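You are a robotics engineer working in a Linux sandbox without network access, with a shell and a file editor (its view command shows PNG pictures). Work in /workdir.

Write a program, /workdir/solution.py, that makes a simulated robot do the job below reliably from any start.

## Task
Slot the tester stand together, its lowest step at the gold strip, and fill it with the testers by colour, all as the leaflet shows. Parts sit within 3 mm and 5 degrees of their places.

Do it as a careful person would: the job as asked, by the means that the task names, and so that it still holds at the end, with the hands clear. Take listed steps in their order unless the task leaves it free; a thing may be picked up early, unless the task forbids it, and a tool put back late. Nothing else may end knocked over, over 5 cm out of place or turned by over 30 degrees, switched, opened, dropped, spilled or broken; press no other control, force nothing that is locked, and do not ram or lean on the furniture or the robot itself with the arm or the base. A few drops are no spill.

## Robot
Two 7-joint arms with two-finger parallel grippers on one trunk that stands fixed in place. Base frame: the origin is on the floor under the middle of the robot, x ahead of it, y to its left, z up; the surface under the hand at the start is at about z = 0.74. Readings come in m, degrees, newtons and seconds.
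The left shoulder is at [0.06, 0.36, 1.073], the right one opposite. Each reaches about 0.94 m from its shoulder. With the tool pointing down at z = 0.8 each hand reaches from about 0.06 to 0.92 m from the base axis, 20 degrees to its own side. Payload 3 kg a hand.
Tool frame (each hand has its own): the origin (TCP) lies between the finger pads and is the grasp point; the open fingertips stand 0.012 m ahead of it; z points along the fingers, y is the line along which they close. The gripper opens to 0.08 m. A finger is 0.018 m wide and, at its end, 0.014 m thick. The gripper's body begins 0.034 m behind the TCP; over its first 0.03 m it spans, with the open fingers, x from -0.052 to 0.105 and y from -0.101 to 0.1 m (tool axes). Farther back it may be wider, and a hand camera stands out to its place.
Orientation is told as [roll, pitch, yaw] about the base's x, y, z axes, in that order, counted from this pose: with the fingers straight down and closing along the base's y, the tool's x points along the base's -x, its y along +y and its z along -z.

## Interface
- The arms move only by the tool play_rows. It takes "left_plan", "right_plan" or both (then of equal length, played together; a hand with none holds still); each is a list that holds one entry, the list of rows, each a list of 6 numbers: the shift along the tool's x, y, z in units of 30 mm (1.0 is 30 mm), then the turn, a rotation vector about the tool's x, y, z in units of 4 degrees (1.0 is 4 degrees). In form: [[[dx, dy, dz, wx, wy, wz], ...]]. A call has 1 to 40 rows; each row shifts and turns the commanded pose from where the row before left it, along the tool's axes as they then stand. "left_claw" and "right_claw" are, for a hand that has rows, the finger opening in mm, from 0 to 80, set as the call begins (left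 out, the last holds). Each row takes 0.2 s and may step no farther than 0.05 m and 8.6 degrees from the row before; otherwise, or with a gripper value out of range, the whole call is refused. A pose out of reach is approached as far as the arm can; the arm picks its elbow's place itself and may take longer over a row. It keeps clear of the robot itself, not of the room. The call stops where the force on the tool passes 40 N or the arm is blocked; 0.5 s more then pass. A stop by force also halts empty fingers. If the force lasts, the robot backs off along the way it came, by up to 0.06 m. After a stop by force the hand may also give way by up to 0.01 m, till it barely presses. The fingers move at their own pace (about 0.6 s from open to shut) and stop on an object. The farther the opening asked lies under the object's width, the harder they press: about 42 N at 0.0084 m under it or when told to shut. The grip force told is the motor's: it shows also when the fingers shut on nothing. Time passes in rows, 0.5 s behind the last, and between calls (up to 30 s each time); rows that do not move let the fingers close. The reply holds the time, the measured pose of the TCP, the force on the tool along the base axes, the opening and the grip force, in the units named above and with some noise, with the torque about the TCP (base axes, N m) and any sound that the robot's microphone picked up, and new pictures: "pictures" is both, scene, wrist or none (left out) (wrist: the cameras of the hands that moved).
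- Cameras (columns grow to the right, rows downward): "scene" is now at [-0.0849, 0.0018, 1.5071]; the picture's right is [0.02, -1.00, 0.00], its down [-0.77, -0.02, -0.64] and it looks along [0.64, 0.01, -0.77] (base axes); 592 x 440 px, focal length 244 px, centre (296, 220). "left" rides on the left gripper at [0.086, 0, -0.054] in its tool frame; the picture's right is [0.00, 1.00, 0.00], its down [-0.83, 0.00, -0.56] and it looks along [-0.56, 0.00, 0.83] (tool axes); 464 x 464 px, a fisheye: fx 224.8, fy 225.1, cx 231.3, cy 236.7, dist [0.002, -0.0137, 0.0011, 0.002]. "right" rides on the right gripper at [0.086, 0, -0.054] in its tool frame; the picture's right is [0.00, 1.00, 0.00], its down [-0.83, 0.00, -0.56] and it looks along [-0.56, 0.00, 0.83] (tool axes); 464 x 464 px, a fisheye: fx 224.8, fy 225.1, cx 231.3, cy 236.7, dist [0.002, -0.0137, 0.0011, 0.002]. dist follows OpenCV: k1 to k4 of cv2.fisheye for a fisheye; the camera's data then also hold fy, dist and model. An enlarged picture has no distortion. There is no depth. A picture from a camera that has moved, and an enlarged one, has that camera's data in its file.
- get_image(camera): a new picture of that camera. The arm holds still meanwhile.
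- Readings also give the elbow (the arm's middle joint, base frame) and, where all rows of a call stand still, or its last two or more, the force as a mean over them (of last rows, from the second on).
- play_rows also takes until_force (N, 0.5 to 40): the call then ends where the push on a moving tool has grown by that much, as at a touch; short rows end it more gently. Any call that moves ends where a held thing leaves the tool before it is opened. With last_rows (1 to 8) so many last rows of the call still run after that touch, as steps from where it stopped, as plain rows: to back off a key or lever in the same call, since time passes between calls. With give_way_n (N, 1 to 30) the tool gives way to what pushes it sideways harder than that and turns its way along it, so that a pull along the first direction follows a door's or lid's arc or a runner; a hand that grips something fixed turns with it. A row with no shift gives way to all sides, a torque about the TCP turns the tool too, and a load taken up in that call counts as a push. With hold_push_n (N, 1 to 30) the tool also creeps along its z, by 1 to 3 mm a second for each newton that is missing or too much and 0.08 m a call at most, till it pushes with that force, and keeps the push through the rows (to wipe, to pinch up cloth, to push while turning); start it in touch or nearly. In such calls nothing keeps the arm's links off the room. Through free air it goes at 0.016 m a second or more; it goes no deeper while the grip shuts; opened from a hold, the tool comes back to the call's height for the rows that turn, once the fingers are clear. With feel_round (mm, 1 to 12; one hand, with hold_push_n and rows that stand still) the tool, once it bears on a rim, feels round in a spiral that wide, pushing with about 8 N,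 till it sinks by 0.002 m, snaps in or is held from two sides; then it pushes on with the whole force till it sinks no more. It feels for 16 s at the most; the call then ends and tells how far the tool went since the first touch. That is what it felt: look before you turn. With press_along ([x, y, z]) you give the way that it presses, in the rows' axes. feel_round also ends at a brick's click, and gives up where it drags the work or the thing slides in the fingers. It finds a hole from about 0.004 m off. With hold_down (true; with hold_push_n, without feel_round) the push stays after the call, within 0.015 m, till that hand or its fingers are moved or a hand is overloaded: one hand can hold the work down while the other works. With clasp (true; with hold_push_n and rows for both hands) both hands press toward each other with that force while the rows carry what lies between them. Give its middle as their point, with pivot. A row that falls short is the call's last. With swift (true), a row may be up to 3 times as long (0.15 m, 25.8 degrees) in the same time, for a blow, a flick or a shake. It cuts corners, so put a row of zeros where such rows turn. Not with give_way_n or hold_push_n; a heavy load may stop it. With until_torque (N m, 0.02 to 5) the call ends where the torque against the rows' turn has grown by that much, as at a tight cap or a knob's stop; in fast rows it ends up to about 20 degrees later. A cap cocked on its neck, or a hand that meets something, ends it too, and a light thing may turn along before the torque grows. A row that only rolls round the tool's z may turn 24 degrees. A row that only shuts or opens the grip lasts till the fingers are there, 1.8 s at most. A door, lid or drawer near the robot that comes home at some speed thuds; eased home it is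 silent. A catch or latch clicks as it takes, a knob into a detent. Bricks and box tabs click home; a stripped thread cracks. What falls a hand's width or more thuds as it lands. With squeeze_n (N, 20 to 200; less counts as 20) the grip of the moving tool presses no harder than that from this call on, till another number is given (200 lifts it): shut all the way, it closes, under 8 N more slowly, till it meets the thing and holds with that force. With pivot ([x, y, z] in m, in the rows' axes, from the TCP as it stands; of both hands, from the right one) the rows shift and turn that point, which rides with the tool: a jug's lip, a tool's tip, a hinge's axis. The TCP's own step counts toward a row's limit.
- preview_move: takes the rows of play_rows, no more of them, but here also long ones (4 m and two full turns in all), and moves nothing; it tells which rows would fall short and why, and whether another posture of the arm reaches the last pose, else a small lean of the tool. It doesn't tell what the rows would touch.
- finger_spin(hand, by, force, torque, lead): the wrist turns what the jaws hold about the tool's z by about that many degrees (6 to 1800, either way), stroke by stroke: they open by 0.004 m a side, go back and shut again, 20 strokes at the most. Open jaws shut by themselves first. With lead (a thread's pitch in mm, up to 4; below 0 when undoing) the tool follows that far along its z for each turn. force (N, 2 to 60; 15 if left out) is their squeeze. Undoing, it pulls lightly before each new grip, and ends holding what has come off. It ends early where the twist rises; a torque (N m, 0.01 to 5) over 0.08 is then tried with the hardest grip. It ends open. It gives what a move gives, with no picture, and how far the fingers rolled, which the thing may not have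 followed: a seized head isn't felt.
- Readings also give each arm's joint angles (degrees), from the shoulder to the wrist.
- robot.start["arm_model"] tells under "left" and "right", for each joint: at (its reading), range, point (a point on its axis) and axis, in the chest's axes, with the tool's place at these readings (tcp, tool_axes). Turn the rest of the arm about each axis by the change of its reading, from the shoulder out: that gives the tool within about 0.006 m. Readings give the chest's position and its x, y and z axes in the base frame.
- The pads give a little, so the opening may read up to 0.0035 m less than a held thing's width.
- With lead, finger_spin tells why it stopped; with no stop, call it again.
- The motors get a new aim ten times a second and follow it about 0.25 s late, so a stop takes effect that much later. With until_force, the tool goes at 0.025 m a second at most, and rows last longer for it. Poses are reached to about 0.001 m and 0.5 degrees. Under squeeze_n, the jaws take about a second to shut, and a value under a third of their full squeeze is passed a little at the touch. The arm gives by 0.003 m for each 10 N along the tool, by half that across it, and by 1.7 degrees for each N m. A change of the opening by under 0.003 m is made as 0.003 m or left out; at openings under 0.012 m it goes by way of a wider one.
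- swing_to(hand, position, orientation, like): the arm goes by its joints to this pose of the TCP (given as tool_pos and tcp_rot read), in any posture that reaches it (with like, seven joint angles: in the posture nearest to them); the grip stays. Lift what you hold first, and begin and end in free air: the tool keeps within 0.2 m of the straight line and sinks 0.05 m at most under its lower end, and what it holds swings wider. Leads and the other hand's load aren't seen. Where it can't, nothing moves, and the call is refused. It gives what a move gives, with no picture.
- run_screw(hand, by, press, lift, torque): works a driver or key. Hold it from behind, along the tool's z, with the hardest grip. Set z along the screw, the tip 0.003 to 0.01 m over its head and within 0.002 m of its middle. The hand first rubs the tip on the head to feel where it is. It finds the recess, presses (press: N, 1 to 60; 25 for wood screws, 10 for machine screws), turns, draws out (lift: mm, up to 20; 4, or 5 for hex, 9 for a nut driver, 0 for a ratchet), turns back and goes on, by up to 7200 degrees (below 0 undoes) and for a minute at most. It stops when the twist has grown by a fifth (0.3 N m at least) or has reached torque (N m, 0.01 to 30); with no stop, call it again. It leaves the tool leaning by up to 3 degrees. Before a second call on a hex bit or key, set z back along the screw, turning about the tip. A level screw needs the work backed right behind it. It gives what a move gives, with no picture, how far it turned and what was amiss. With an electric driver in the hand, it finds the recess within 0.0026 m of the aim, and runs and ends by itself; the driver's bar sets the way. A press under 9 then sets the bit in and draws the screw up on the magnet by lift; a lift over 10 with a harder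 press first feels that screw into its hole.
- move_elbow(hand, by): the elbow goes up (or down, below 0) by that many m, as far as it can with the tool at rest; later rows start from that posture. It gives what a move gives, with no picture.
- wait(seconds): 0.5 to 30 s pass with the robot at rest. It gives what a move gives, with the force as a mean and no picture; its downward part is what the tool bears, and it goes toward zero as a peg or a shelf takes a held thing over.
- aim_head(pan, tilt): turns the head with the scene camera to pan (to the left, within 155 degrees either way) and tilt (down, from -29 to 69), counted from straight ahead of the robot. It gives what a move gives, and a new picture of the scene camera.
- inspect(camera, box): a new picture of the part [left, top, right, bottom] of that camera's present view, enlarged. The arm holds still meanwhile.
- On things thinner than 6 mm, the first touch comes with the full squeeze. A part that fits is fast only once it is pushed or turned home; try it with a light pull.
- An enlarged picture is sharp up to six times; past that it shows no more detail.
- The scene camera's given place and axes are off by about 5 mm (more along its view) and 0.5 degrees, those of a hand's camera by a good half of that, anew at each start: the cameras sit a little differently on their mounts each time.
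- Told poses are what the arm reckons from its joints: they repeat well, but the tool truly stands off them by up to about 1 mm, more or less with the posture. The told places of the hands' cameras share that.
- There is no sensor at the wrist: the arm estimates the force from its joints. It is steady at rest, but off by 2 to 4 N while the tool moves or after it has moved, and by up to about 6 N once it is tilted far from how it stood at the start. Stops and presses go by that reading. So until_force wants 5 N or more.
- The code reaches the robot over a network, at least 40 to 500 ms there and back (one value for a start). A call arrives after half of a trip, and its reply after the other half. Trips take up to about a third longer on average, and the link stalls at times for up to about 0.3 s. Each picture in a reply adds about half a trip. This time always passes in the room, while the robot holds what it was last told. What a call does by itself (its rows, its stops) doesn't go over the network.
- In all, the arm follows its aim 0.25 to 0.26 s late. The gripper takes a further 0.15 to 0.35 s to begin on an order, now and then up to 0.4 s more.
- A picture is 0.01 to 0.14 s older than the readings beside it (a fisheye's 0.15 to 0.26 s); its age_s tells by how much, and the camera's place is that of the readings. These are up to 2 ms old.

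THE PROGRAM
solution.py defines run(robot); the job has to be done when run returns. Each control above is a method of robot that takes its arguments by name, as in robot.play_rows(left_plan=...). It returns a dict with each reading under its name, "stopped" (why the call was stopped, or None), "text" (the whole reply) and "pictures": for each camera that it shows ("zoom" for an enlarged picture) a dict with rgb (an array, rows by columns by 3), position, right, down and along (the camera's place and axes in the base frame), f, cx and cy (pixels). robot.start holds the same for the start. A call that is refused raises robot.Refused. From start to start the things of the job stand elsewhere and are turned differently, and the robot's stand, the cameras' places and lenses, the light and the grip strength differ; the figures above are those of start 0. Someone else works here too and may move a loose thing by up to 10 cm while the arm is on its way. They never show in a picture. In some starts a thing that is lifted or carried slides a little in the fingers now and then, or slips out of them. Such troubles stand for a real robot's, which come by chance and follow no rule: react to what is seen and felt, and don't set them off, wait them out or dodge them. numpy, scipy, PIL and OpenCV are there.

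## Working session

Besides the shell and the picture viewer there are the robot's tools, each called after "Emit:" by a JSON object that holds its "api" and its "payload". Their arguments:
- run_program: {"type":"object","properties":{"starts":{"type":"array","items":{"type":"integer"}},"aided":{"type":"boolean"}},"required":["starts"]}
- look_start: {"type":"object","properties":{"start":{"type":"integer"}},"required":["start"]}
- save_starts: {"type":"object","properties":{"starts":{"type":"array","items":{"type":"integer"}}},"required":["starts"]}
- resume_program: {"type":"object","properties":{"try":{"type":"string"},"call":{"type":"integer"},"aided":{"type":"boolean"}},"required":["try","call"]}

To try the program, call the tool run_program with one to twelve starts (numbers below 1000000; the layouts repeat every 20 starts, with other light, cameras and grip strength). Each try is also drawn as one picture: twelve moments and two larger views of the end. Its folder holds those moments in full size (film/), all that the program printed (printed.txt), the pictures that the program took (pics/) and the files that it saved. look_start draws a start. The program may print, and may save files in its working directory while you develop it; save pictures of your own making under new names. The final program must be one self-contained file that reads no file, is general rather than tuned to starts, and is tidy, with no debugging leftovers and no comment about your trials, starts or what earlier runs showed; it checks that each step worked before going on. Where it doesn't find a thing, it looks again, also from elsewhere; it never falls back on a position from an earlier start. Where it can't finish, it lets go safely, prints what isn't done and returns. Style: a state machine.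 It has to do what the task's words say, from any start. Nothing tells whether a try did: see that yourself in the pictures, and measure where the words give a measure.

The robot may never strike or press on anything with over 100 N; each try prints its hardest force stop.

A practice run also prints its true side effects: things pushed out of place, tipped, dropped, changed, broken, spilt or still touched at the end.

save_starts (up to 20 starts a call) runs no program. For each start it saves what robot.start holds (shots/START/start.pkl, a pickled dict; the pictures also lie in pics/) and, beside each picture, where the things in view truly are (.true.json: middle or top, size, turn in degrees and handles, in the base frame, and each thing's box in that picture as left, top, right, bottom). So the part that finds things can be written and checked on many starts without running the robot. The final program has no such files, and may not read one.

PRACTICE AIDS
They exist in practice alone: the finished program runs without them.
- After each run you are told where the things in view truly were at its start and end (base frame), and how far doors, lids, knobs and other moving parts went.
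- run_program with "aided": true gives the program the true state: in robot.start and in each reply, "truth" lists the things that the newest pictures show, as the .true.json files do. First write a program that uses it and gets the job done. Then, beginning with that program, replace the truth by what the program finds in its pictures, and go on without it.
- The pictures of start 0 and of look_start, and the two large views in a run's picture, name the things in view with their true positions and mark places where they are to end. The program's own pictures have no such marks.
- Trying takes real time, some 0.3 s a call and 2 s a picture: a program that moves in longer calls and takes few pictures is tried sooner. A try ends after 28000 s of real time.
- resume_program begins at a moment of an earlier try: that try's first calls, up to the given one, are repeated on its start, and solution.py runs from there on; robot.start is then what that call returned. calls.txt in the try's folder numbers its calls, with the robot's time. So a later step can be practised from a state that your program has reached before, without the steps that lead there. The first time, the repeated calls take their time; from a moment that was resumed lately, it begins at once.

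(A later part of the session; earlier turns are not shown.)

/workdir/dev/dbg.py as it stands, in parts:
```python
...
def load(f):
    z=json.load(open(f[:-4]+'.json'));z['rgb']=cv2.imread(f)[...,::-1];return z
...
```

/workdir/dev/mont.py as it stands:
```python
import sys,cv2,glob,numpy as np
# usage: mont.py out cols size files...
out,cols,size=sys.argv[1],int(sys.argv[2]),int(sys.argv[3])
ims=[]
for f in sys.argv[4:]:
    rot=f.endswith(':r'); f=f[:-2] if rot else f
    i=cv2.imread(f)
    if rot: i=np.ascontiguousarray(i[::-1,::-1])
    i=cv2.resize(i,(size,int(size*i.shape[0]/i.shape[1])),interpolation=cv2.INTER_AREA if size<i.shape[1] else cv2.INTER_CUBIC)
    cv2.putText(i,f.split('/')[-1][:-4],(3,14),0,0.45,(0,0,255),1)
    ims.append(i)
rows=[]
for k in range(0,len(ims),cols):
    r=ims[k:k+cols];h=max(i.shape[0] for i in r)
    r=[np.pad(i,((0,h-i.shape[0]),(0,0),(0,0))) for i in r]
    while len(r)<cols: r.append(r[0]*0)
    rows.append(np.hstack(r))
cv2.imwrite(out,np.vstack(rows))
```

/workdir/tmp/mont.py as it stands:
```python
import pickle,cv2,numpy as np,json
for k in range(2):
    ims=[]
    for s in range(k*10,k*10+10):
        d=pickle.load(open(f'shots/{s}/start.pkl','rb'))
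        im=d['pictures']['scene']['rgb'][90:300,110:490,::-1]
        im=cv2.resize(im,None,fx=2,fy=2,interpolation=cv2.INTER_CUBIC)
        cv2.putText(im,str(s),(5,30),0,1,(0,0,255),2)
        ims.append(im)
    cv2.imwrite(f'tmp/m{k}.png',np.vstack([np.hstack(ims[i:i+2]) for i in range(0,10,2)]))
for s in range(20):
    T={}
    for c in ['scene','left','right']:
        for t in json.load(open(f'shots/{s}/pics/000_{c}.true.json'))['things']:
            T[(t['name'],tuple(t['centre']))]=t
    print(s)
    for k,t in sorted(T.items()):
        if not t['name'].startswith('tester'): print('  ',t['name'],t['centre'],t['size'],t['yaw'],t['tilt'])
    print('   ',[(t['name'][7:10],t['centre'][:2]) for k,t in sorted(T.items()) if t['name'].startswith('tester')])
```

```bash
cd /workdir && cat dev/log.py && cat dev/resume.sh dev/sum.sh dev/lg.sh && dev/lg.sh 022 120 85 130 200
```

```text
# ===================== DEV LOGGING (not part of the final program) =====================
import time as _time, pickle as _pickle, traceback as _tb
_log=open('log.txt','w'); _J=[None]; _n=[0]; _fits=[]; _calls=[0]
np.set_printoptions(precision=1,suppress=True,linewidth=200)
def L(*a):
    t=_J[0].link.reply['time_s'] if _J[0] else 0
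    print('%5.1f #%d'%(t,_calls[0]),*a,file=_log,flush=True)
def _six(p): return np.r_[p[:3,3],yaw_of(p)]
_NAMES={id(v):k for k,v in list(globals().items()) if isinstance(v,Shape)}
_fit_pose=fit_pose
def fit_pose(shape,views,pose,prior,blockers=(),pivot=np.eye(4),jumps=2):
    f=_fit_pose(shape,views,pose,prior,blockers,pivot,jumps)
    if hasattr(views[0],'tag'):
      L('      fit',_NAMES.get(id(shape),'group%d'%len(shape.solids)),'pr',prior[0],'d',change_of(inverse(pose@pivot)@f.pose@pivot),'q %.2f'%f.quality,f.count,'%.1f'%f.shown)
      for v in views:
        if not hasattr(v,'ov'): v.ov=cv2.resize((v.rgb[...,::-1]*255).astype(np.uint8),None,fx=2,fy=2,interpolation=cv2.INTER_CUBIC)
        P,_=shape.edges(apply(inverse(f.pose),v.eye)); P=apply(f.pose,P); ok=np.ones(len(P),bool)
        for s in list(blockers)+v.hand: ok&=~s.hides(v.eye,P+unit(v.eye-P),-0.2)
        for u in (v.pixels(P[ok])+0.5)*2-0.5:
            if 0<=u[0]<v.ov.shape[1]-1 and 0<=u[1]<v.ov.shape[0]-1: v.ov[int(u[1]+.5),int(u[0]+.5)]=(0,255,0) if f.quality>0.5 else (0,0,255)
        _dirty[v.tag]=v
    return f
_dirty={}
def _flush():
    for k,v in _dirty.items(): cv2.imwrite('ov_%03d.jpg'%k,v.ov,[1,88])
    _dirty.clear()
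_look=Arm.look
def look(self,*a,**k):
    v=_look(self,*a,**k); v.tag=_calls[0]; L('   LOOK',self.side,v.tag); _snap(v); return v
Arm.look=look
def _snap(v):
    J=_J[0]; W=J.world
    st={'things':[(t.name,None if t.local is None else t.pose,getattr(t.parent,'name',getattr(t.parent,'side',None))) for t in W.things],
        'corr':{a.side:a.camera_correction for a in J.arms},'scene':J.scene_correction,'tools':{a.side:(a.pose,a.gap,a.joints) for a in J.arms},
        'truth':J.link.reply.get('truth')}
    _pickle.dump(st,open('st_%03d.pkl'%_calls[0],'wb'))
_call=Link.call
def call(self,control,**a):
    _flush(); _calls[0]+=1
    try: r=_call(self,control,**a)
    except Exception as e: L('   REFUSED',control,e); raise
    side=a.get('hand') or ('left' if 'left_plan' in a else 'right')
    if control!='aim_head':
        opt={k:v for k,v in a.items() if k in('until_force','hold_push_n','feel_round','left_claw','right_claw')}
        extra=[l for l in r['text'].split('\n') if not l.startswith(('time_s','left_','right_','chest','head pan','stopped in')) and l.strip() and 'joints allow' not in l]
        L('   ',control[:5],side[0],len(a.get(side+'_plan',[[]])[0]),opt or '',np.array(r[side+'_tool_pos'])*1000,np.array(r[side+'_tcp_rot']),'F',np.array(r[side+'_contact_force']),'gap %.1f'%(r[side+'_finger_gap']*1000),('STOP '+r['stopped'].split('; the commanded')[0].split('): ')[-1][:90]) if r['stopped'] else '',' | '.join(extra)[:200])
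    return r
Link.call=call
_close=Link.close_up
def close_up(self,camera,*a):
    _calls[0]+=1; v=_close(self,camera,*a)
    if len(a)>2: v.tag=_calls[0]; L('   SIDE',camera,v.tag,'f %.0f'%v.focal[0])
    return v
Link.close_up=close_up
_find=World.find
def find(self,thing,views,near=None):
    r=_find(self,thing,views,near)
    if thing.looks is not None: L('   find',thing.name,r,_six(thing.pose) if r else '','LYING' if r and thing.is_lying else '','near' if near is not None else '')
    return r
World.find=find
_slide=Job.slide_in
def slide_in(self,plan,goal):
    home=goal@inverse(plan.thing.local); _miss[0]=-1
    r=_slide(self,plan,goal); L('   SLIDE',plan.thing.name,plan.arm.side[0],r,'end-home',plan.arm.pose[:3,3]-home[:3,3],'miss %.1f'%_miss[0],'fails',plan.thing.failures); return r
_miss=[0]; _tmiss=Thing.height_over
def miss(self,a,b): _miss[0]=_tmiss(self,a,b); return _miss[0]
Thing.height_over=miss
_seated=World.measure_seated
def measure_seated(self,thing,views):
    r=_seated(self,thing,views); L('   SEATED',thing.name,'q %.2f'%r.quality,'h %.1f'%_tmiss(thing,r.pose,thing.pose)); return r
World.measure_seated=measure_seated
_hold=World.measure_hold
def measure_hold(self,thing,view,*a):
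    g=thing.grasped; r=_hold(self,thing,view,*a)
    if thing.local is not None and thing.grasped is not g: L('   SLID',thing.name,change_of(thing.grasped@inverse(g)))
    if not r: L('   HOLD False',thing.name)
    return r
World.measure_hold=measure_hold
Job.slide_in=slide_in
def _pname(p): return getattr(p,'name',getattr(p,'side',None))
def _save(J):
    st={'things':{t.name:(t.local,_pname(t.parent),t.failures) for t in J.world.things},'corr':[a.camera_correction for a in J.arms],
        'aim':[a.aim for a in J.arms],'scene':J.scene_correction,'table':J.world.table,'workplace':J.workplace,'calls':_calls[0],
        'start':{k:J.link.robot.start[k] for k in('arm_model','chest position','chest axes')}}
    _pickle.dump(st,open('job_%03d.pkl'%_calls[0],'wb'))
def _restore(robot,st):
    robot.start.update(st['start']); robot.start['pictures']=robot.aim_head(pan=0,tilt=50)['pictures']; st['table']=st['table'].reshape(-1,2); J=Job(robot); P={_pname(x):x for x in J.world.things+J.arms}; P[None]=None
    for n,(l,p,f) in st['things'].items(): P[n].local,P[n].parent,P[n].grasped,P[n].grip=l,P[p],l,(P[n].grips or [None])[0]
    for a,c,m in zip(J.arms,st['corr'],st['aim']): a.camera_correction,a.aim=c,m
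    J.scene_correction,J.world.table,J.workplace=st['scene'],st['table'],st['workplace']; _calls[0]=st['calls']
    J.survey=J.choose; J.surveyed=True
    return J
def _wrap(name):
    f=getattr(Job,name)
    def g(self,*a,**k):
        p=self.plan; t=_time.process_time()
        L('STATE',name,*((p.thing.name,p.arm.side,'turn',p.turn,'grip',[i for i,x in enumerate(p.thing.grips) if x is p.grip],'seating',p.seating) if p and name in('take','put') else [getattr(x,'name','') for x in a[:1]]))
        if name=='choose': _save(self)
        r=f(self,*a,**k); _flush()
        if name=='survey': L('workplace',None if self.workplace is None else _six(self.workplace))
        return r
    setattr(Job,name,g)
_fc=fit_camera
def fit_camera(*a):
    c,f=_fc(*a); L('   camera',change_of(c),_six(f.pose),'q %.2f'%f.quality); return c,f
for _s in ('recover','set_aside','look_for','report','survey','choose','take','put','check','hand_over','finish','failed','search','draw_plinth','review','press_home','lost','lay_down'):
    if hasattr(Job,_s): _wrap(_s)
def run(robot):
    _J[0]=_restore(robot,_pickle.loads(RESUME)) if 'RESUME' in globals() else Job(robot)
    if 'dev_setup' in globals(): dev_setup(_J[0])
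    try: _J[0].run()
    except BaseException: L(_tb.format_exc()); raise
    finally: _flush()
#!/bin/bash
# usage: resume.sh runs/NNN_startS CALL [extra dev files]  -> builds a solution.py that goes on from that 'choose'
cd /workdir; python3 -c "import sys;print('RESUME=%r'%open('$1/job_%03d.pkl'%$2,'rb').read())" > tmp/resume_state.py; shift; shift; dev/build.sh dev/log.py tmp/resume_state.py "$@"
#!/bin/bash
# summary of the logs of run NNN
for d in /workdir/runs/$1_*; do echo "== $(basename $d) $(tail -1 $d/log.txt | cut -c1-12)"; grep -E "${2:-SLIDE.*False|SLID |SEATED.*(q 0.[0-4]|h ([4-9]|[0-9][0-9]))|HOLD|STOP the force on the tool passed|left the|STATE (failed|recover|search|draw|set_aside)|REFUSED|Traceback|Error|False *(near)?$|heard|sound|thud}" $d/log.txt | cut -c1-${3:-170} | head -${4:-25}; done
#!/bin/bash
# lg.sh RUN START FROM TO [width]: the log between two calls
awk -v a=$3 -v b=$4 '{n=substr($2,2)+0} n>=a && n<=b' /workdir/runs/$1_start$2/log.txt | sed 's/stops so far: [0-9]*, the hardest at [0-9]* N//; s/  */ /g' | cut -c1-${5:-150}
148.4 #85 play_ l 4 {'left_claw': 24.0} [ 469.4 53.6 1101.7] [ 0.5 -20.1 -90. ] F [1.2 0.1 0.3] gap 24.1 
148.4 #85 LOOK left 85
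148.4 #85 fit SIGN pr 2 d [ 0.3 -1. -1.8 0.4 -0. -0.6] q 0.77 150 0.8
149.6 #86 play_ l 2 [ 471.7 53.7 1084.8] [ -0.1 -20.1 -90.3] F [1.4 0. 1.1] gap 24.1 
151.7 #87 play_ l 1 {'until_force': 10} [ 471.6 53.5 1048.8] [ -0.1 -20.1 -90.4] F [ 1.4 -0.7 0.7] gap 24.1 
152.9 #88 play_ l 1 {'left_claw': 0.0} [ 471.4 53.6 1048.8] [ 0. -20.1 -90.5] F [ 0.9 -0.7 0.4] gap 5.8 
153.9 #89 play_ r 1 {'right_claw': 34.0} [ 470. -55.4 1049.2] [ -0.2 -20. 89.9] F [ 1.2 -2.2 0.3] gap 33.7 
155.1 #90 play_ r 3 [ 469.8 -89.8 1143. ] [ -0.3 -20. 89.9] F [ 0.8 -0.1 0.1] gap 33.7 
158.3 #91 swing r 0 [ 360. -600. 1130.1] [ 0. -28. 71.8] F [ 1.9 -0.2 1.1] gap 33.7 
158.3 #91 STATE choose
158.3 #91 STATE take cross brace right turn 0 grip [0] seating True
161.7 #92 swing l 0 [ 359.4 600.8 1129.7] [ 0.1 -27.9 -72. ] F [2.2 0.1 1.1] gap 5.8 
165.7 #93 swing r 0 [ 583.2 -291.7 859.7] [0. 0.1 0.1] F [-0.5 -2.2 0.6] gap 33.7 
167.3 #94 play_ r 3 {'right_claw': 24.0} [ 583.3 -291.8 859.6] [0. 0.1 0.1] F [-0.5 -2.3 0.7] gap 23.8 
167.3 #94 LOOK right 94
167.3 #94 fit group2 pr 5.0 d [0.1 1.3 0. 0. 0. 0.1] q 0.97 272 0.8
167.3 #94 fit SPRAY pr 5.0 d [ 3.2 0.9 -0. 0. 0. 0. ] q 0.87 166 1.0
167.3 #94 fit DROPPER pr 5.0 d [-0.2 3.1 -0. 0. 0. 0. ] q 1.00 19 0.1
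168.8 #95 play_ r 3 [ 583.6 -290.9 811.6] [0. 0.1 0.1] F [ 0.6 -0.2 1.8] gap 23.8 
170.9 #96 play_ r 1 {'until_force': 10} [ 584.3 -290.5 776.2] [0. 0.1 0.1] F [ 0.3 -1.2 1. ] gap 23.8 
172.1 #97 play_ r 1 {'right_claw': 0.0} [ 583.5 -290.6 775.9] [0. 0.1 0.1] F [-0.2 -1.1 0.9] gap 5.4 
173.3 #98 play_ r 3 [ 583.2 -290.5 801. ] [0. 0.1 0.1] F [ 1.2 -1.2 -1.4] gap 5.4 
173.3 #98 STATE put cross brace right turn 0 grip [0] seating True
174.7 #99 play_ r 3 [ 583.6 -290.4 900.4] [0. 0.2 0.1] F [ 0.7 -1.4 -0.6] gap 5.4 
177.1 #100 swing r 0 [538.5 -11.4 900.4] [ 0.2 0.1 -6.6] F [ 0.1 -1.9 0.5] gap 5.4 
178.8 #101 play_ r 2 [538.7 -9.9 901.1] [ 0.2 0.1 -6.7] F [-0.2 -2.2 0.4] gap 5.4 
178.8 #101 LOOK right 101
178.8 #101 fit group17 pr 5.0 d [-0.2 1.9 0. -0. -0. -0.1] q 0.78 622 0.7
180.1 #102 play_ l 2 [ 360.1 600.4 1129.8] [ 0.1 -27.9 -72. ] F [ 1.1 -0.6 0.3] gap 5.8 
180.1 #102 LOOK left 102
180.1 #103 SIDE left 103 f 1030
180.1 #103 fit group17 pr 3 d [ 1.3 -3.9 1.3 -0.1 0.2 -0.2] q 0.65 662 0.7
180.1 #103 fit BRACE pr 1.2 d [ 0.4 0.2 -0. -0.3 0.3 -0.1] q 0.62 178 0.7
180.1 #103 fit BRACE pr 5 d [ 0.4 0.2 -5.9 -0.3 0.3 -0.1] q 0.62 178 0.7
180.1 #103 fit BRACE pr 5 d [ 0.4 0.2 -12.7 0. -1.4 0. ] q 0.62 177 0.7
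180.1 #103 fit BRACE pr 10 d [ 0.4 0.2 -5.9 -0.3 0.3 -0.1] q 0.62 178 0.7
180.1 #103 fit group17 pr 1.2 d [-0. 0. 0.3 -0. -0. -0. ] q 0.80 620 0.7
181.9 #104 play_ r 2 [539.2 -8.3 882. ] [-0.3 -0.4 -6.7] F [-0.6 -0.6 0.1] gap 5.4 
183.4 #105 play_ r 1 {'until_force': 9} [539.5 -8.4 862.6] [-0.3 -0.3 -6.7] F [0.3 0.1 0.1] gap 5.4 
184.4 #106 play_ r 2 [539.5 -8.4 862.7] [-0.3 -0.3 -6.7] F [0.5 0. 0.2] gap 5.4 
184.4 #106 LOOK right 106
184.4 #106 fit group17 pr 5.0 d [ 0.4 -0.5 0. -0. -0. 0. ] q 0.66 537 0.6
185.7 #107 play_ l 2 [ 360.1 600.4 1129.8] [ 0.1 -27.9 -72. ] F [ 1.1 -0.6 0. ] gap 5.8 
185.7 #107 LOOK left 107
185.7 #108 SIDE left 108 f 1035
185.7 #108 fit group17 pr 3 d [ 1. -3. 1.6 -0.1 0.2 -0.2] q 0.65 588 0.6
185.7 #108 fit BRACE pr 1.2 d [ 0. 0.4 -0.3 -0.1 0.3 -0.1] q 0.67 140 0.6
185.7 #108 fit BRACE pr 5 d [-0.5 0.3 -5.6 0.2 1.7 -0. ] q 0.67 144 0.6
185.7 #108 fit BRACE pr 5 d [ -0.2 0.3 -18.1 0. 0.6 -0.1] q 0.69 137 0.6
185.7 #108 fit BRACE pr 10 d [-0.5 0.3 -5.6 0.2 1.7 -0. ] q 0.67 144 0.6
185.7 #108 fit group17 pr 1.2 d [-0.1 0.3 0.9 -0. -0. -0.1] q 0.78 541 0.6
187.5 #109 play_ r 2 [539.4 -8.5 854.7] [-0.3 -0.3 -6.7] F [ 0.4 -0.7 0.7] gap 5.4 
190.0 #110 play_ r 2 {'until_force': 9} [538.2 -7.9 818.9] [-0.3 -0.8 -6.8] F [-3.9 -2.4 4.2] gap 5.4 STOP the force on the tool changed by as much as was asked 
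191.0 #111 play_ r 2 [539. -8.5 818.2] [-0.3 -0.1 -6.9] F [-1.7 0.5 1.5] gap 5.4 
191.0 #111 LOOK right 111
192.1 #112 play_ l 2 [ 360. 600.4 1129.8] [ 0.1 -27.9 -72. ] F [ 0.5 -0.6 0.7] gap 5.8 
192.1 #112 LOOK left 112
192.1 #113 SIDE left 113 f 1040
192.1 #113 fit group17 pr 3 d [ 0.8 -1.7 1.8 -0. 0.2 -0.2] q 0.58 585 0.6
192.1 #113 fit BRACE pr 1.2 d [-0.5 0.2 1.1 0.1 -0.3 0. ] q 0.64 120 0.5
192.1 #113 fit BRACE pr 5 d [ 0.4 0.3 -6.5 0.1 -2.3 -0.1] q 0.68 111 0.5
192.1 #113 fit BRACE pr 5 d [ 0.5 0.3 -13.2 0. -4.6 0.1] q 0.54 111 0.5
192.1 #113 fit BRACE pr 10 d [ 0.4 0.4 -6.8 0.1 -2.4 -0.1] q 0.68 111 0.5
192.1 #113 SLIDE cross brace r False end-home [-0.3 0.3 10. ] miss 10.5 fails 0
194.7 #114 play_ r 6 [539.1 -9.2 878.7] [-0.3 -0.3 -6.8] F [-0.5 -1.3 -1.9] gap 5.4 
194.7 #114 STATE failed cross brace
194.7 #114 STATE choose
194.7 #114 STATE put cross brace right turn 0 grip [0] seating True
195.8 #115 play_ r 2 [539.8 -9.6 928.8] [-0.4 -0.3 -6.8] F [ 1.1 -1.2 0.1] gap 5.4 
196.6 #116 swing r 0 [538.9 -8.7 928.9] [ 0.1 0.3 -6.8] F [ 1.5 -1.7 0.6] gap 5.4 
197.7 #117 play_ r 2 [539. -8.7 928.9] [ 0.1 0.3 -6.9] F [ 1.5 -1.7 0.7] gap 5.4 
197.7 #117 LOOK right 117
197.7 #117 fit group17 pr 5.0 d [ 0.1 -0.4 0. -0. -0. 0. ] q 0.61 669 0.8
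198.9 #118 play_ l 2 [ 360.1 600.4 1129.8] [ 0.1 -27.9 -72. ] F [-0.2 -0.6 0.7] gap 5.8 
198.9 #118 LOOK left 118
198.9 #119 SIDE left 119 f 1023
198.9 #119 fit group17 pr 3 d [ 1. -3.2 1. -0.1 0.2 -0.2] q 0.64 667 0.7
198.9 #119 fit BRACE pr 1.2 d [-0.2 0.4 0.2 0. -0.2 -0.1] q 0.57 155 0.6
198.9 #119 fit BRACE pr 5 d [-0.2 0.5 -5.9 -0. -0.4 -0.1] q 0.58 156 0.6
198.9 #119 fit BRACE pr 5 d [ 0.3 0.4 -13. 0.1 -3.3 0.1] q 0.49 155 0.6
198.9 #119 fit BRACE pr 10 d [-0.2 0.5 -6.1 -0. -0.6 -0.1] q 0.57 156 0.6
198.9 #119 fit group17 pr 1.2 d [-0.1 0.1 0.3 -0. -0. -0. ] q 0.59 667 0.8
201.0 #120 play_ r 3 [539.2 -9.8 882.2] [ 0.1 0.3 -6.9] F [ 1.5 -1.9 1.8] gap 5.4 
202.4 #121 play_ r 1 {'until_force': 9} [538.8 -9.3 861.9] [ 0.1 0.3 -6.9] F [ 1. -1.8 2.1] gap 5.4 
203.4 #122 play_ r 2 [538.8 -9.3 862.2] [ 0.1 0.3 -6.9] F [ 1. -1.8 2.1] gap 5.4 
203.4 #122 LOOK right 122
203.4 #122 fit group17 pr 5.0 d [-0.2 0.1 0. -0. -0. -0. ] q 0.45 541 0.6
203.4 #122 fit group17 pr 16 d [-0.2 0.1 0. -0. -0. 0. ] q 0.44 541 0.6
203.4 #122 fit PLINTH pr 5 d [-2. 1.7 0. -0. -0. -1.7] q 0.47 451 0.8
203.4 #122 fit PLINTH pr 5 d [ 1.8 2.2 0. -0. -0. -1.8] q 0.65 381 0.8
203.4 #122 fit PLINTH pr 5 d [ 5.3 -0.8 -0. -0. -0. 3.9] q 0.32 582 0.9
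203.4 #122 find plinth True [588. -25. 766. -6.8] near
205.4 #123 play_ l 2 [ 360.1 600.4 1129.8] [ 0.1 -27.9 -72. ] F [ 0.2 -0.3 0.1] gap 5.8 
205.4 #123 LOOK left 123
205.4 #124 SIDE left 124 f 1035
205.4 #124 fit group17 pr 3 d [ 1.1 -2.7 1.5 -0. 0.2 -0.1] q 0.65 587 0.6
205.4 #124 fit BRACE pr 1.2 d [-0.4 0.2 0.6 0.2 -0.2 -0.1] q 0.66 148 0.6
205.4 #124 fit BRACE pr 5 d [ 0.3 0.3 -6.2 0. -2.2 -0.1] q 0.63 144 0.6
205.4 #124 fit BRACE pr 5 d [ 0.3 0.3 -13.6 0.1 -3.7 0.1] q 0.58 144 0.6
205.4 #124 fit BRACE pr 10 d [ 0.3 0.3 -6.2 0. -2.2 -0.2] q 0.63 144 0.6
205.4 #124 fit group17 pr 1.2 d [-0.3 0.3 0.7 -0. -0. -0. ] q 0.51 541 0.6
207.2 #125 play_ r 2 [538.8 -9.1 855.3] [ 0.1 0.3 -6.9] F [ 0.8 -2. 2.4] gap 5.4 
209.1 #126 play_ r 2 {'until_force': 9} [539.8 -8.7 837.8] [ 0. 0.8 -6.6] F [ 2.7 -0.9 -1.2] gap 5.4 STOP the force on the tool changed by as much as was asked 
210.1 #127 play_ r 2 [539. -8.9 837.3] [-0.1 0.5 -6.6] F [ 3.7 -0.8 -0.3] gap 5.4 
210.1 #127 LOOK right 127
211.2 #128 play_ l 2 [ 360.1 600.4 1129.8] [ 0.1 -27.9 -72. ] F [ 1. -0.2 0.8] gap 5.8 
211.2 #128 LOOK left 128
211.2 #129 SIDE left 129 f 1040
211.2 #129 fit group17 pr 3 d [ 0.2 -3.2 0.8 -0. -0. 0.2] q 0.59 530 0.5
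211.2 #129 fit BRACE pr 1.2 d [-0.4 0.5 0.2 0.1 1.7 -0.2] q 0.47 151 0.6
211.2 #129 fit BRACE pr 5 d [-0.4 0.5 -6.3 0.2 1.9 -0.2] q 0.47 151 0.6
211.2 #129 fit BRACE pr 5 d [ -0.3 0.5 -18.2 0.2 1.9 -0.2] q 0.47 151 0.6
211.2 #129 fit BRACE pr 10 d [-0.4 0.5 -6.4 0.2 1.9 -0.2] q 0.47 151 0.6
211.2 #129 SLIDE cross brace r False end-home [ 0.3 0. 28.2] miss 31.2 fails 1
214.0 #130 play_ r 7 [538.3 -8.9 898.2] [ 0. 0.3 -6.6] F [ 0.9 -2. -0.5] gap 5.4 
214.0 #130 STATE failed cross brace
214.0 #130 STATE choose
214.0 #130 STATE put cross brace right turn 0 grip [0] seating True
```

```bash
cd /workdir && ls runs/022_start120 | head -80 | tr '\n' ' '; python3 dev/mont.py tmp/m.png 2 800 runs/022_start120/ov_106.jpg runs/022_start120/ov_108.jpg runs/022_start120/ov_113.jpg runs/022_start120/ov_119.jpg
```

```text
calls.txt film film.png job_020.pkl job_045.pkl job_071.pkl job_078.pkl job_091.pkl job_114.pkl job_130.pkl job_140.pkl job_145.pkl job_154.pkl job_159.pkl job_174.pkl job_190.pkl job_193.pkl job_195.pkl job_198.pkl job_200.pkl log.txt ov_008.jpg ov_010.jpg ov_012.jpg ov_016.jpg ov_018.jpg ov_020.jpg ov_022.jpg ov_029.jpg ov_031.jpg ov_034.jpg ov_036.jpg ov_039.jpg ov_041.jpg ov_043.jpg ov_045.jpg ov_048.jpg ov_055.jpg ov_057.jpg ov_060.jpg ov_062.jpg ov_065.jpg ov_067.jpg ov_069.jpg ov_071.jpg ov_074.jpg ov_081.jpg ov_083.jpg ov_085.jpg ov_094.jpg ov_101.jpg ov_103.jpg ov_106.jpg ov_108.jpg ov_111.jpg ov_113.jpg ov_117.jpg ov_119.jpg ov_122.jpg ov_124.jpg ov_127.jpg ov_129.jpg ov_133.jpg ov_135.jpg ov_138.jpg ov_140.jpg ov_143.jpg ov_145.jpg ov_147.jpg ov_149.jpg ov_152.jpg ov_154.jpg ov_157.jpg ov_159.jpg ov_161.jpg ov_163.jpg ov_166.jpg ov_168.jpg ov_171.jpg ov_173.jpg 
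```

View /workdir/tmp/m.png

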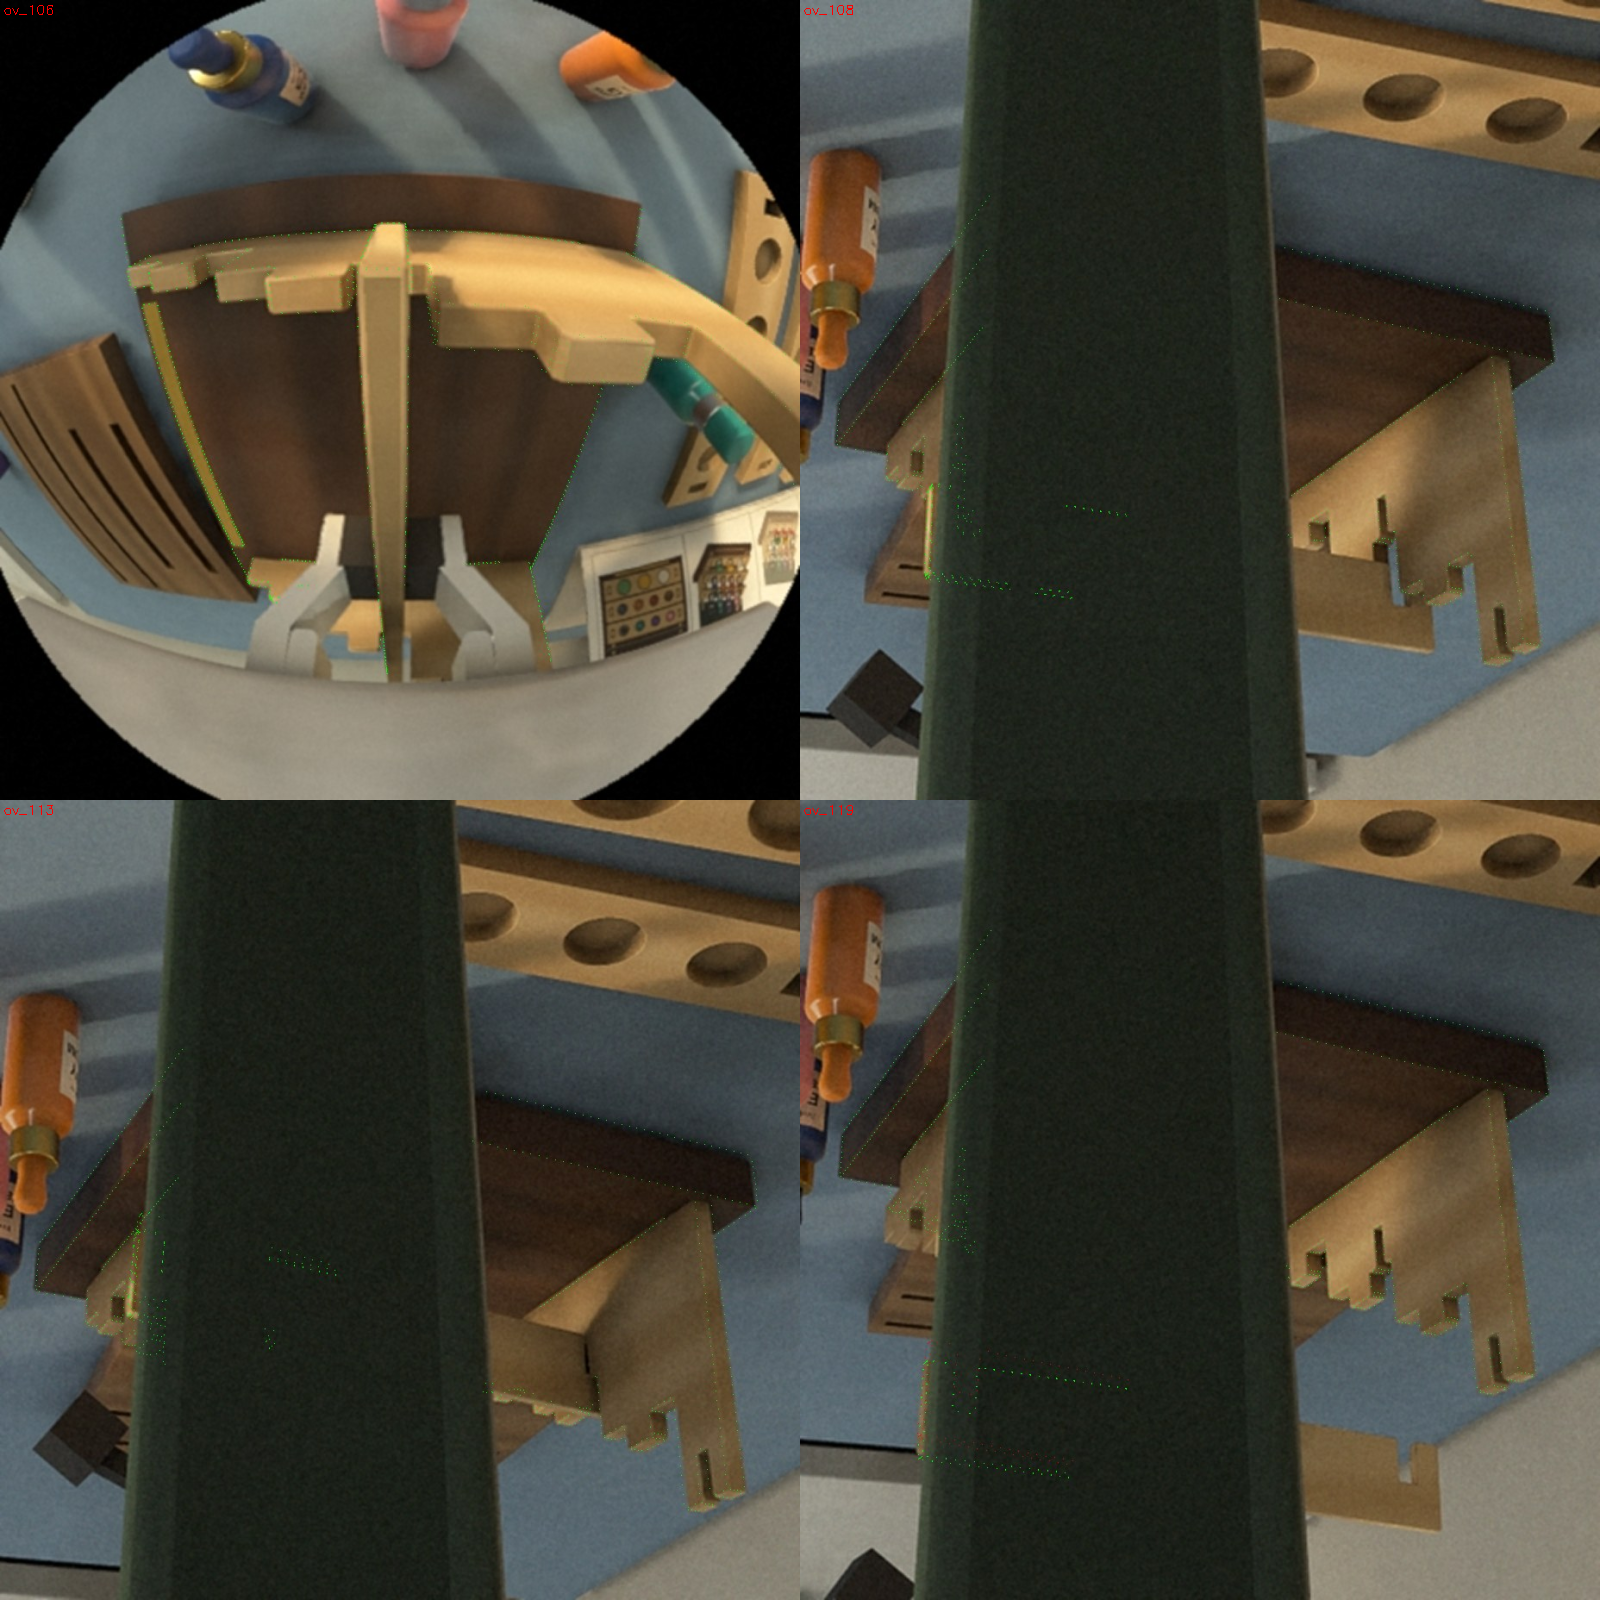

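```bash
cd /workdir && for s in 115 119; do echo == $s; grep -n "header sign" runs/022_start$s/log.txt | grep -E "SLIDE|SLID|SEATED|put" | cut -c1-160; done; grep -h "SLIDE header" runs/022_*/log.txt | cut -c1-120 | head -30; cat tmp/err.py | head -30
```

```text
== 115
420:338.9 #186 STATE put header sign right turn 0 grip [0] seating True
456:365.8 #202    SLID header sign [-0.1 -1.9 -1.2  0.2 -2.   1.3]
457:365.8 #202    SLIDE header sign r False end-home [-0.7  0.2 14.1] miss 22.1 fails 0
461:368.8 #203 STATE put header sign right turn 0 grip [0] seating True
496:387.3 #218    SLID header sign [-0.1  0.2  0.3 -0.  -2.3  0.2]
497:387.3 #218    SLIDE header sign r False end-home [-0.6  0.1 13.9] miss 21.9 fails 1
501:390.3 #219 STATE put header sign right turn 0 grip [0] seating True
539:408.1 #234    SLID header sign [-0.  -0.6  0.2  0.1 -1.8  0.2]
540:408.1 #234    SLIDE header sign r False end-home [ 0.7  0.1 14.9] miss 20.7 fails 2
544:411.1 #235 STATE put header sign right turn 0 grip [0] seating True
558:415.7 #240    SLID header sign [-1.2  1.6 -1.4 -0.1 -0.4 -1.1]
586:429.3 #250    SLIDE header sign r False end-home [-1.  -0.8 14.8] miss 14.6 fails 3
590:432.4 #251 STATE put header sign right turn 0 grip [0] seating True
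624:448.7 #265    SLIDE header sign r False end-home [ 0.5  0.5 22.3] miss 26.5 fails 4
628:451.8 #266 STATE put header sign right turn 0 grip [0] seating True
667:468.1 #279    SLIDE header sign r True end-home [ 0.  -0.3  0.4] miss 0.3 fails 5
679:474.2 #283    SEATED header sign q 0.80 h 0.1
== 119
408:340.6 #183 STATE put header sign right turn 0 grip [0] seating True
423:351.1 #189    SLID header sign [-0.   1.3 -2.1 -0.6  0.2 -0.6]
448:364.9 #199    SLID header sign [ 2.6  0.9 -0.8  0.  -3.2 -0.1]
449:364.9 #199    SLIDE header sign r False end-home [ 0.6 -0.2 12.4] miss 22.5 fails 0
453:368.1 #200 STATE put header sign right turn 0 grip [0] seating True
491:386.8 #215    SLID header sign [ 0.1  0.1  0.3 -0.1 -2.4 -0.2]
492:386.8 #215    SLIDE header sign r False end-home [ 0.8  0.2 12.2] miss 22.0 fails 1
496:390.0 #216 STATE put header sign right turn 0 grip [0] seating True
537:409.1 #231    SLID header sign [-0.8 -1.1 -0.8  0.2 -1.7  0. ]
538:409.1 #231    SLIDE header sign r False end-home [-0.6 -0.5 13.1] miss 22.0 fails 2
542:412.2 #232 STATE put header sign right turn 0 grip [0] seating True
583:431.1 #247    SLIDE header sign r False end-home [ 1.6  0.2 11. ] miss 22.0 fails 3
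587:434.2 #248 STATE put header sign right turn 0 grip [0] seating True
601:439.0 #253    SLID header sign [-2.2  0.9  0.2 -0.3 -1.7 -0.3]
629:453.1 #263    SLID header sign [ 1.6 -0.8 -0.1  0.4 -3.4  0.3]
630:453.1 #263    SLIDE header sign r False end-home [ 0.9 -0.8 11.8] miss 21.6 fails 4
634:456.2 #264 STATE put header sign right turn 0 grip [0] seating True
675:475.1 #279    SLID header sign [-0.4 -0.2 -0.5 -0.3 -2.6  0.5]
676:475.1 #279    SLIDE header sign r False end-home [ 0.6  0.8 12.1] miss 22.5 fails 5
680:478.4 #280 STATE put header sign right turn 0 grip [0] seating True
721:497.2 #295    SLIDE header sign r True end-home [-1.2 -0.5  0.3] miss 0.7 fails 6
733:503.8 #299    SEATED header sign q 0.80 h 0.7
364.0 #217    SLIDE header sign r True end-home [ 0.2  0.5 -0.3] miss -0.2 fails 0
421.0 #233    SLIDE header sign r True end-home [0.1 0.4 0.8] miss 0.8 fails 0
341.0 #211    SLIDE header sign r True end-home [ 0.5  0.  -0.1] miss 0.6 fails 0
365.8 #202    SLIDE header sign r False end-home [-0.7  0.2 14.1] miss 22.1 fails 0
387.3 #218    SLIDE header sign r False end-home [-0.6  0.1 13.9] miss 21.9 fails 1
408.1 #234    SLIDE header sign r False end-home [ 0.7  0.1 14.9] miss 20.7 fails 2
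429.3 #250    SLIDE header sign r False end-home [-1.  -0.8 14.8] miss 14.6 fails 3
448.7 #265    SLIDE header sign r False end-home [ 0.5  0.5 22.3] miss 26.5 fails 4
468.1 #279    SLIDE header sign r True end-home [ 0.  -0.3  0.4] miss 0.3 fails 5
444.7 #256    SLIDE header sign r True end-home [-0.   0.1  0.9] miss 0.8 fails 0
429.2 #211    SLIDE header sign r True end-home [ 0.3 -0.1 -0.1] miss 0.1 fails 0
310.2 #189    SLIDE header sign r True end-home [-0.1  0.9  1.2] miss 1.3 fails 0
364.9 #199    SLIDE header sign r False end-home [ 0.6 -0.2 12.4] miss 22.5 fails 0
386.8 #215    SLIDE header sign r False end-home [ 0.8  0.2 12.2] miss 22.0 fails 1
409.1 #231    SLIDE header sign r False end-home [-0.6 -0.5 13.1] miss 22.0 fails 2
431.1 #247    SLIDE header sign r False end-home [ 1.6  0.2 11. ] miss 22.0 fails 3
453.1 #263    SLIDE header sign r False end-home [ 0.9 -0.8 11.8] miss 21.6 fails 4
475.1 #279    SLIDE header sign r False end-home [ 0.6  0.8 12.1] miss 22.5 fails 5
497.2 #295    SLIDE header sign r True end-home [-1.2 -0.5  0.3] miss 0.7 fails 6
429.7 #245    SLIDE header sign r True end-home [0.1 0.2 0.8] miss 1.5 fails 0
377.4 #217    SLIDE header sign r True end-home [ 0.5 -0.3  0.7] miss 0.5 fails 0
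438.8 #262    SLIDE header sign r True end-home [-0.  -0.2  0.9] miss 1.0 fails 0
exec(open('/workdir/dev/dbg.py').read())
np.set_printoptions(precision=0,suppress=True,linewidth=200)
for d in sorted(glob.glob('/workdir/runs/%s_*'%sys.argv[1])):
    s=int(d.split('start')[1]); T=truth(s); last={}; out=[]
    for f in sorted(glob.glob(d+'/job_*.pkl')):
        st=pickle.load(open(f,'rb'))
        for k,(l,p,_) in st['things'].items():
            if p is not None or k.split()[-1] not in('spray','dropper','pot'): continue
            n=k.split()[0]; pos=None if l is None else l[:2,3]
            if k not in last:
                if pos is None: out.append('%s missing'%n)
                elif n in T and np.linalg.norm(pos-T[n][:2,3])>7: out.append('%s first off %s'%(n,pos-T[n][:2,3]))
            elif pos is not None and (last[k] is None or np.linalg.norm(pos-last[k])>9): out.append('#%s %s->%s%s'%(f[-7:-4],n,pos,' (true %s)'%T[n][:2,3] if n in T else ''))
            last[k]=pos
    print(s,'; '.join(out))
```

```bash
cd /workdir && python3 - <<'E'
import json,glob
f=sorted(glob.glob('shots/0/pics/*.true.json'))
print(f)
d=json.load(open([x for x in f if 'scene' in x][0]))
print(str(d)[:1500])
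E
dev/lg.sh 022 119 183 200 170 | grep -v "^.*LOOK"
```

```text
['shots/0/pics/000_left.true.json', 'shots/0/pics/000_right.true.json', 'shots/0/pics/000_scene.true.json']
{'time_s': 0.0, 'things': [{'name': 'stand plinth', 'centre': [0.588, -0.025, 0.753], 'size': [0.27, 0.224, 0.026], 'yaw': -7.0, 'tilt': 0, 'foot_top_z': [0.74, 0.766], 'box': [273, 185, 334, 242]}, {'name': 'stepped cheek', 'centre': [0.635, -0.192, 0.82], 'size': [0.204, 0.009, 0.149], 'yaw': 0.0, 'tilt': 0, 'foot_top_z': [0.746, 0.895], 'box': [341, 162, 349, 221]}, {'name': 'stepped cheek', 'centre': [0.634, -0.242, 0.82], 'size': [0.204, 0.009, 0.149], 'yaw': 0.0, 'tilt': 0, 'foot_top_z': [0.746, 0.895], 'box': [352, 166, 362, 221]}, {'name': 'cross brace', 'centre': [0.634, -0.292, 0.766], 'size': [0.25, 0.006, 0.04], 'yaw': 0.0, 'tilt': 0, 'foot_top_z': [0.746, 0.786], 'box': [363, 179, 376, 227]}, {'name': 'header sign', 'centre': [0.634, -0.342, 0.801], 'size': [0.25, 0.006, 0.11], 'yaw': 0.0, 'tilt': 0, 'foot_top_z': [0.746, 0.856], 'box': [374, 167, 394, 227]}, {'name': 'tester pot', 'centre': [0.379, -0.223, 0.76], 'size': [0.04, 0.04, 0.041], 'yaw': 20.0, 'tilt': 0, 'foot_top_z': [0.74, 0.781], 'box': [355, 247, 368, 262]}, {'name': 'tester pot', 'centre': [0.343, 0.102, 0.76], 'size': [0.04, 0.04, 0.041], 'yaw': 78.0, 'tilt': 0, 'foot_top_z': [0.74, 0.781], 'box': [264, 254, 276, 269]}, {'name': 'tester pot', 'centre': [0.343, -0.374, 0.76], 'size': [0.04, 0.04, 0.041], 'yaw': -153.0, 'tilt': 0, 'foot_top_z': [0.74, 0.781], 'box': [399, 256, 414, 271]}, {'name': 'pot shelf', 'centre': [0.561, 0.3, 0.746], 'size': [0.25, 0.054, 0.012], 'yaw': 3.0, 'tilt': 0, 'foo
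340.6 #183 play_ l 5 [621.9 -66.9 919.4] [ 0.2 0.1 -83.6] F [ 0.1 -0.3 -0.9] gap 34.7 
340.6 #183 fit group21 pr 5.0 d [ 0.2 0.2 0. -0. 0. 0. ] q 0.83 1310 1.0
340.6 #183 fit BOTTLE_SHELF pr 1.5 d [-0. -0.2 0.7 0.2 0.2 0.2] q 0.93 388 1.0
340.6 #183 SEATED top shelf q 0.93 h 1.3
340.6 #183 STATE choose
340.6 #183 STATE put header sign right turn 0 grip [0] seating True
343.1 #184 swing l 0 [ 618.7 392.1 1056.6] [ -9. -9.5 -75.1] F [ 0.6 0.6 -2. ] gap 34.7 
345.5 #185 swing l 0 [ 359.6 600.3 1130.5] [ 0.1 -28. -72.3] F [-1.3 0. -1.9] gap 34.7 
348.4 #186 swing r 0 [ 681.7 -105. 1030.1] [ 0. -20.2 -173.6] F [-0.2 -0.3 -1.4] gap 5.8 
349.6 #187 play_ r 2 [ 681.8 -105.4 1030.5] [ 0. -20.1 -173.7] F [ 0.4 0.1 -1.9] gap 5.8 
349.6 #187 fit group21 pr 5.0 d [ 1.4 -1.3 -0. 0. -0. -0.1] q 0.77 1113 0.8
351.1 #188 play_ l 2 [ 360.5 599.9 1130.2] [ 0. -28. -72.3] F [-0.5 0.1 -2.2] gap 34.7 
351.1 #189 SIDE left 189 f 893
351.1 #189 fit group21 pr 3 d [-3. 1. 0.9 0. -0. 0. ] q 0.73 1961 1.0
351.1 #189 fit SIGN pr 1.2 d [-0. 1.3 -2.1 -0.6 0.2 -0.6] q 0.75 278 1.0
351.1 #189 fit SIGN pr 5 d [-2.1 1.3 -7.8 -0.6 0.2 -0.5] q 0.68 278 1.0
351.1 #189 fit SIGN pr 5 d [-0.5 0.3 -0.6 -0.1 1.6 0.4] q 0.39 314 1.1
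351.1 #189 fit SIGN pr 10 d [-2.1 1.3 -7.8 -0.7 0.2 -0.5] q 0.70 278 1.0
351.1 #189 SLID header sign [-0. 1.3 -2.1 -0.6 0.2 -0.6]
351.1 #189 fit group21 pr 1.2 d [ 0. -0. -0.1 0. -0. -0. ] q 0.78 1114 0.8
353.5 #190 play_ r 2 [ 679.3 -103.1 1022.8] [ -0.6 -20.5 -174.3] F [-0.3 0.4 -0.6] gap 5.8 
355.1 #191 play_ r 1 {'until_force': 9} [ 679.4 -102.8 1002.4] [ -0.6 -20.5 -174.3] F [-0.5 0.7 0. ] gap 5.8 
356.3 #192 play_ r 2 [ 679.4 -102.7 1002.7] [ -0.6 -20.5 -174.3] F [-0.6 0.7 -0.1] gap 5.8 
356.3 #192 fit group21 pr 5.0 d [ 0.2 0. -0. 0. -0. -0. ] q 0.78 1113 0.8
357.8 #193 play_ l 2 [ 360.3 600.1 1130.2] [ 0. -28. -72.3] F [-0.9 -0.3 -1.5] gap 34.7 
357.8 #194 SIDE left 194 f 962
357.8 #194 fit group21 pr 3 d [-3.2 1.4 0.7 0. -0. 0. ] q 0.73 1961 1.0
357.8 #194 fit SIGN pr 1.2 d [-0.4 -0.1 0.1 0.3 0.1 0.2] q 0.92 289 1.0
357.8 #194 fit group21 pr 1.2 d [ 0.2 -0.1 -0.3 0. -0. -0. ] q 0.77 1130 0.9
360.0 #195 play_ r 2 [ 679.8 -102.5 994.5] [ -0.1 -20.4 -174. ] F [ 0.8 -0.3 -0.5] gap 5.8 
362.5 #196 play_ r 1 {'until_force': 9} [ 681.1 -103. 964.2] [ -0.2 -20.5 -174.1] F [ 2.9 0.1 -1.1] gap 5.8 STOP the force on the tool changed by as much as was asked 
363.6 #197 play_ r 2 [ 680. -103. 964.6] [ -0.2 -20.3 -174.1] F [ 3.9 1.1 -0.2] gap 5.8 
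364.9 #198 play_ l 2 [ 360.4 600.2 1130.2] [ 0. -28. -72.3] F [-0.2 -0.4 -0.9] gap 34.7 
364.9 #199 SIDE left 199 f 1063
364.9 #199 fit group21 pr 3 d [-0.5 -0.6 2. -0. -0. -0.3] q 0.63 1909 1.0
364.9 #199 fit SIGN pr 1.2 d [ 2.6 0.9 -0.8 0. -3.2 -0.1] q 0.60 292 1.0
364.9 #199 fit SIGN pr 5 d [ 0.5 0.6 -6.5 0.1 -3.3 0.1] q 0.58 294 1.0
364.9 #199 fit SIGN pr 5 d [ 4.5 0.2 9.5 0.2 -3.5 0.5] q 0.38 314 1.1
364.9 #199 fit SIGN pr 10 d [ 0.5 0.5 -6.5 0.1 -3.3 0.2] q 0.59 294 1.0
364.9 #199 SLID header sign [ 2.6 0.9 -0.8 0. -3.2 -0.1]
364.9 #199 SLIDE header sign r False end-home [ 0.6 -0.2 12.4] miss 22.5 fails 0
368.1 #200 play_ r 6 [ 678.8 -102.7 1020. ] [ -0.2 -20.4 -174.1] F [-0.7 -0.9 -1.5] gap 5.8 
368.1 #200 STATE failed header sign
368.1 #200 STATE choose
368.1 #200 STATE put header sign right turn 0 grip [0] seating True
```

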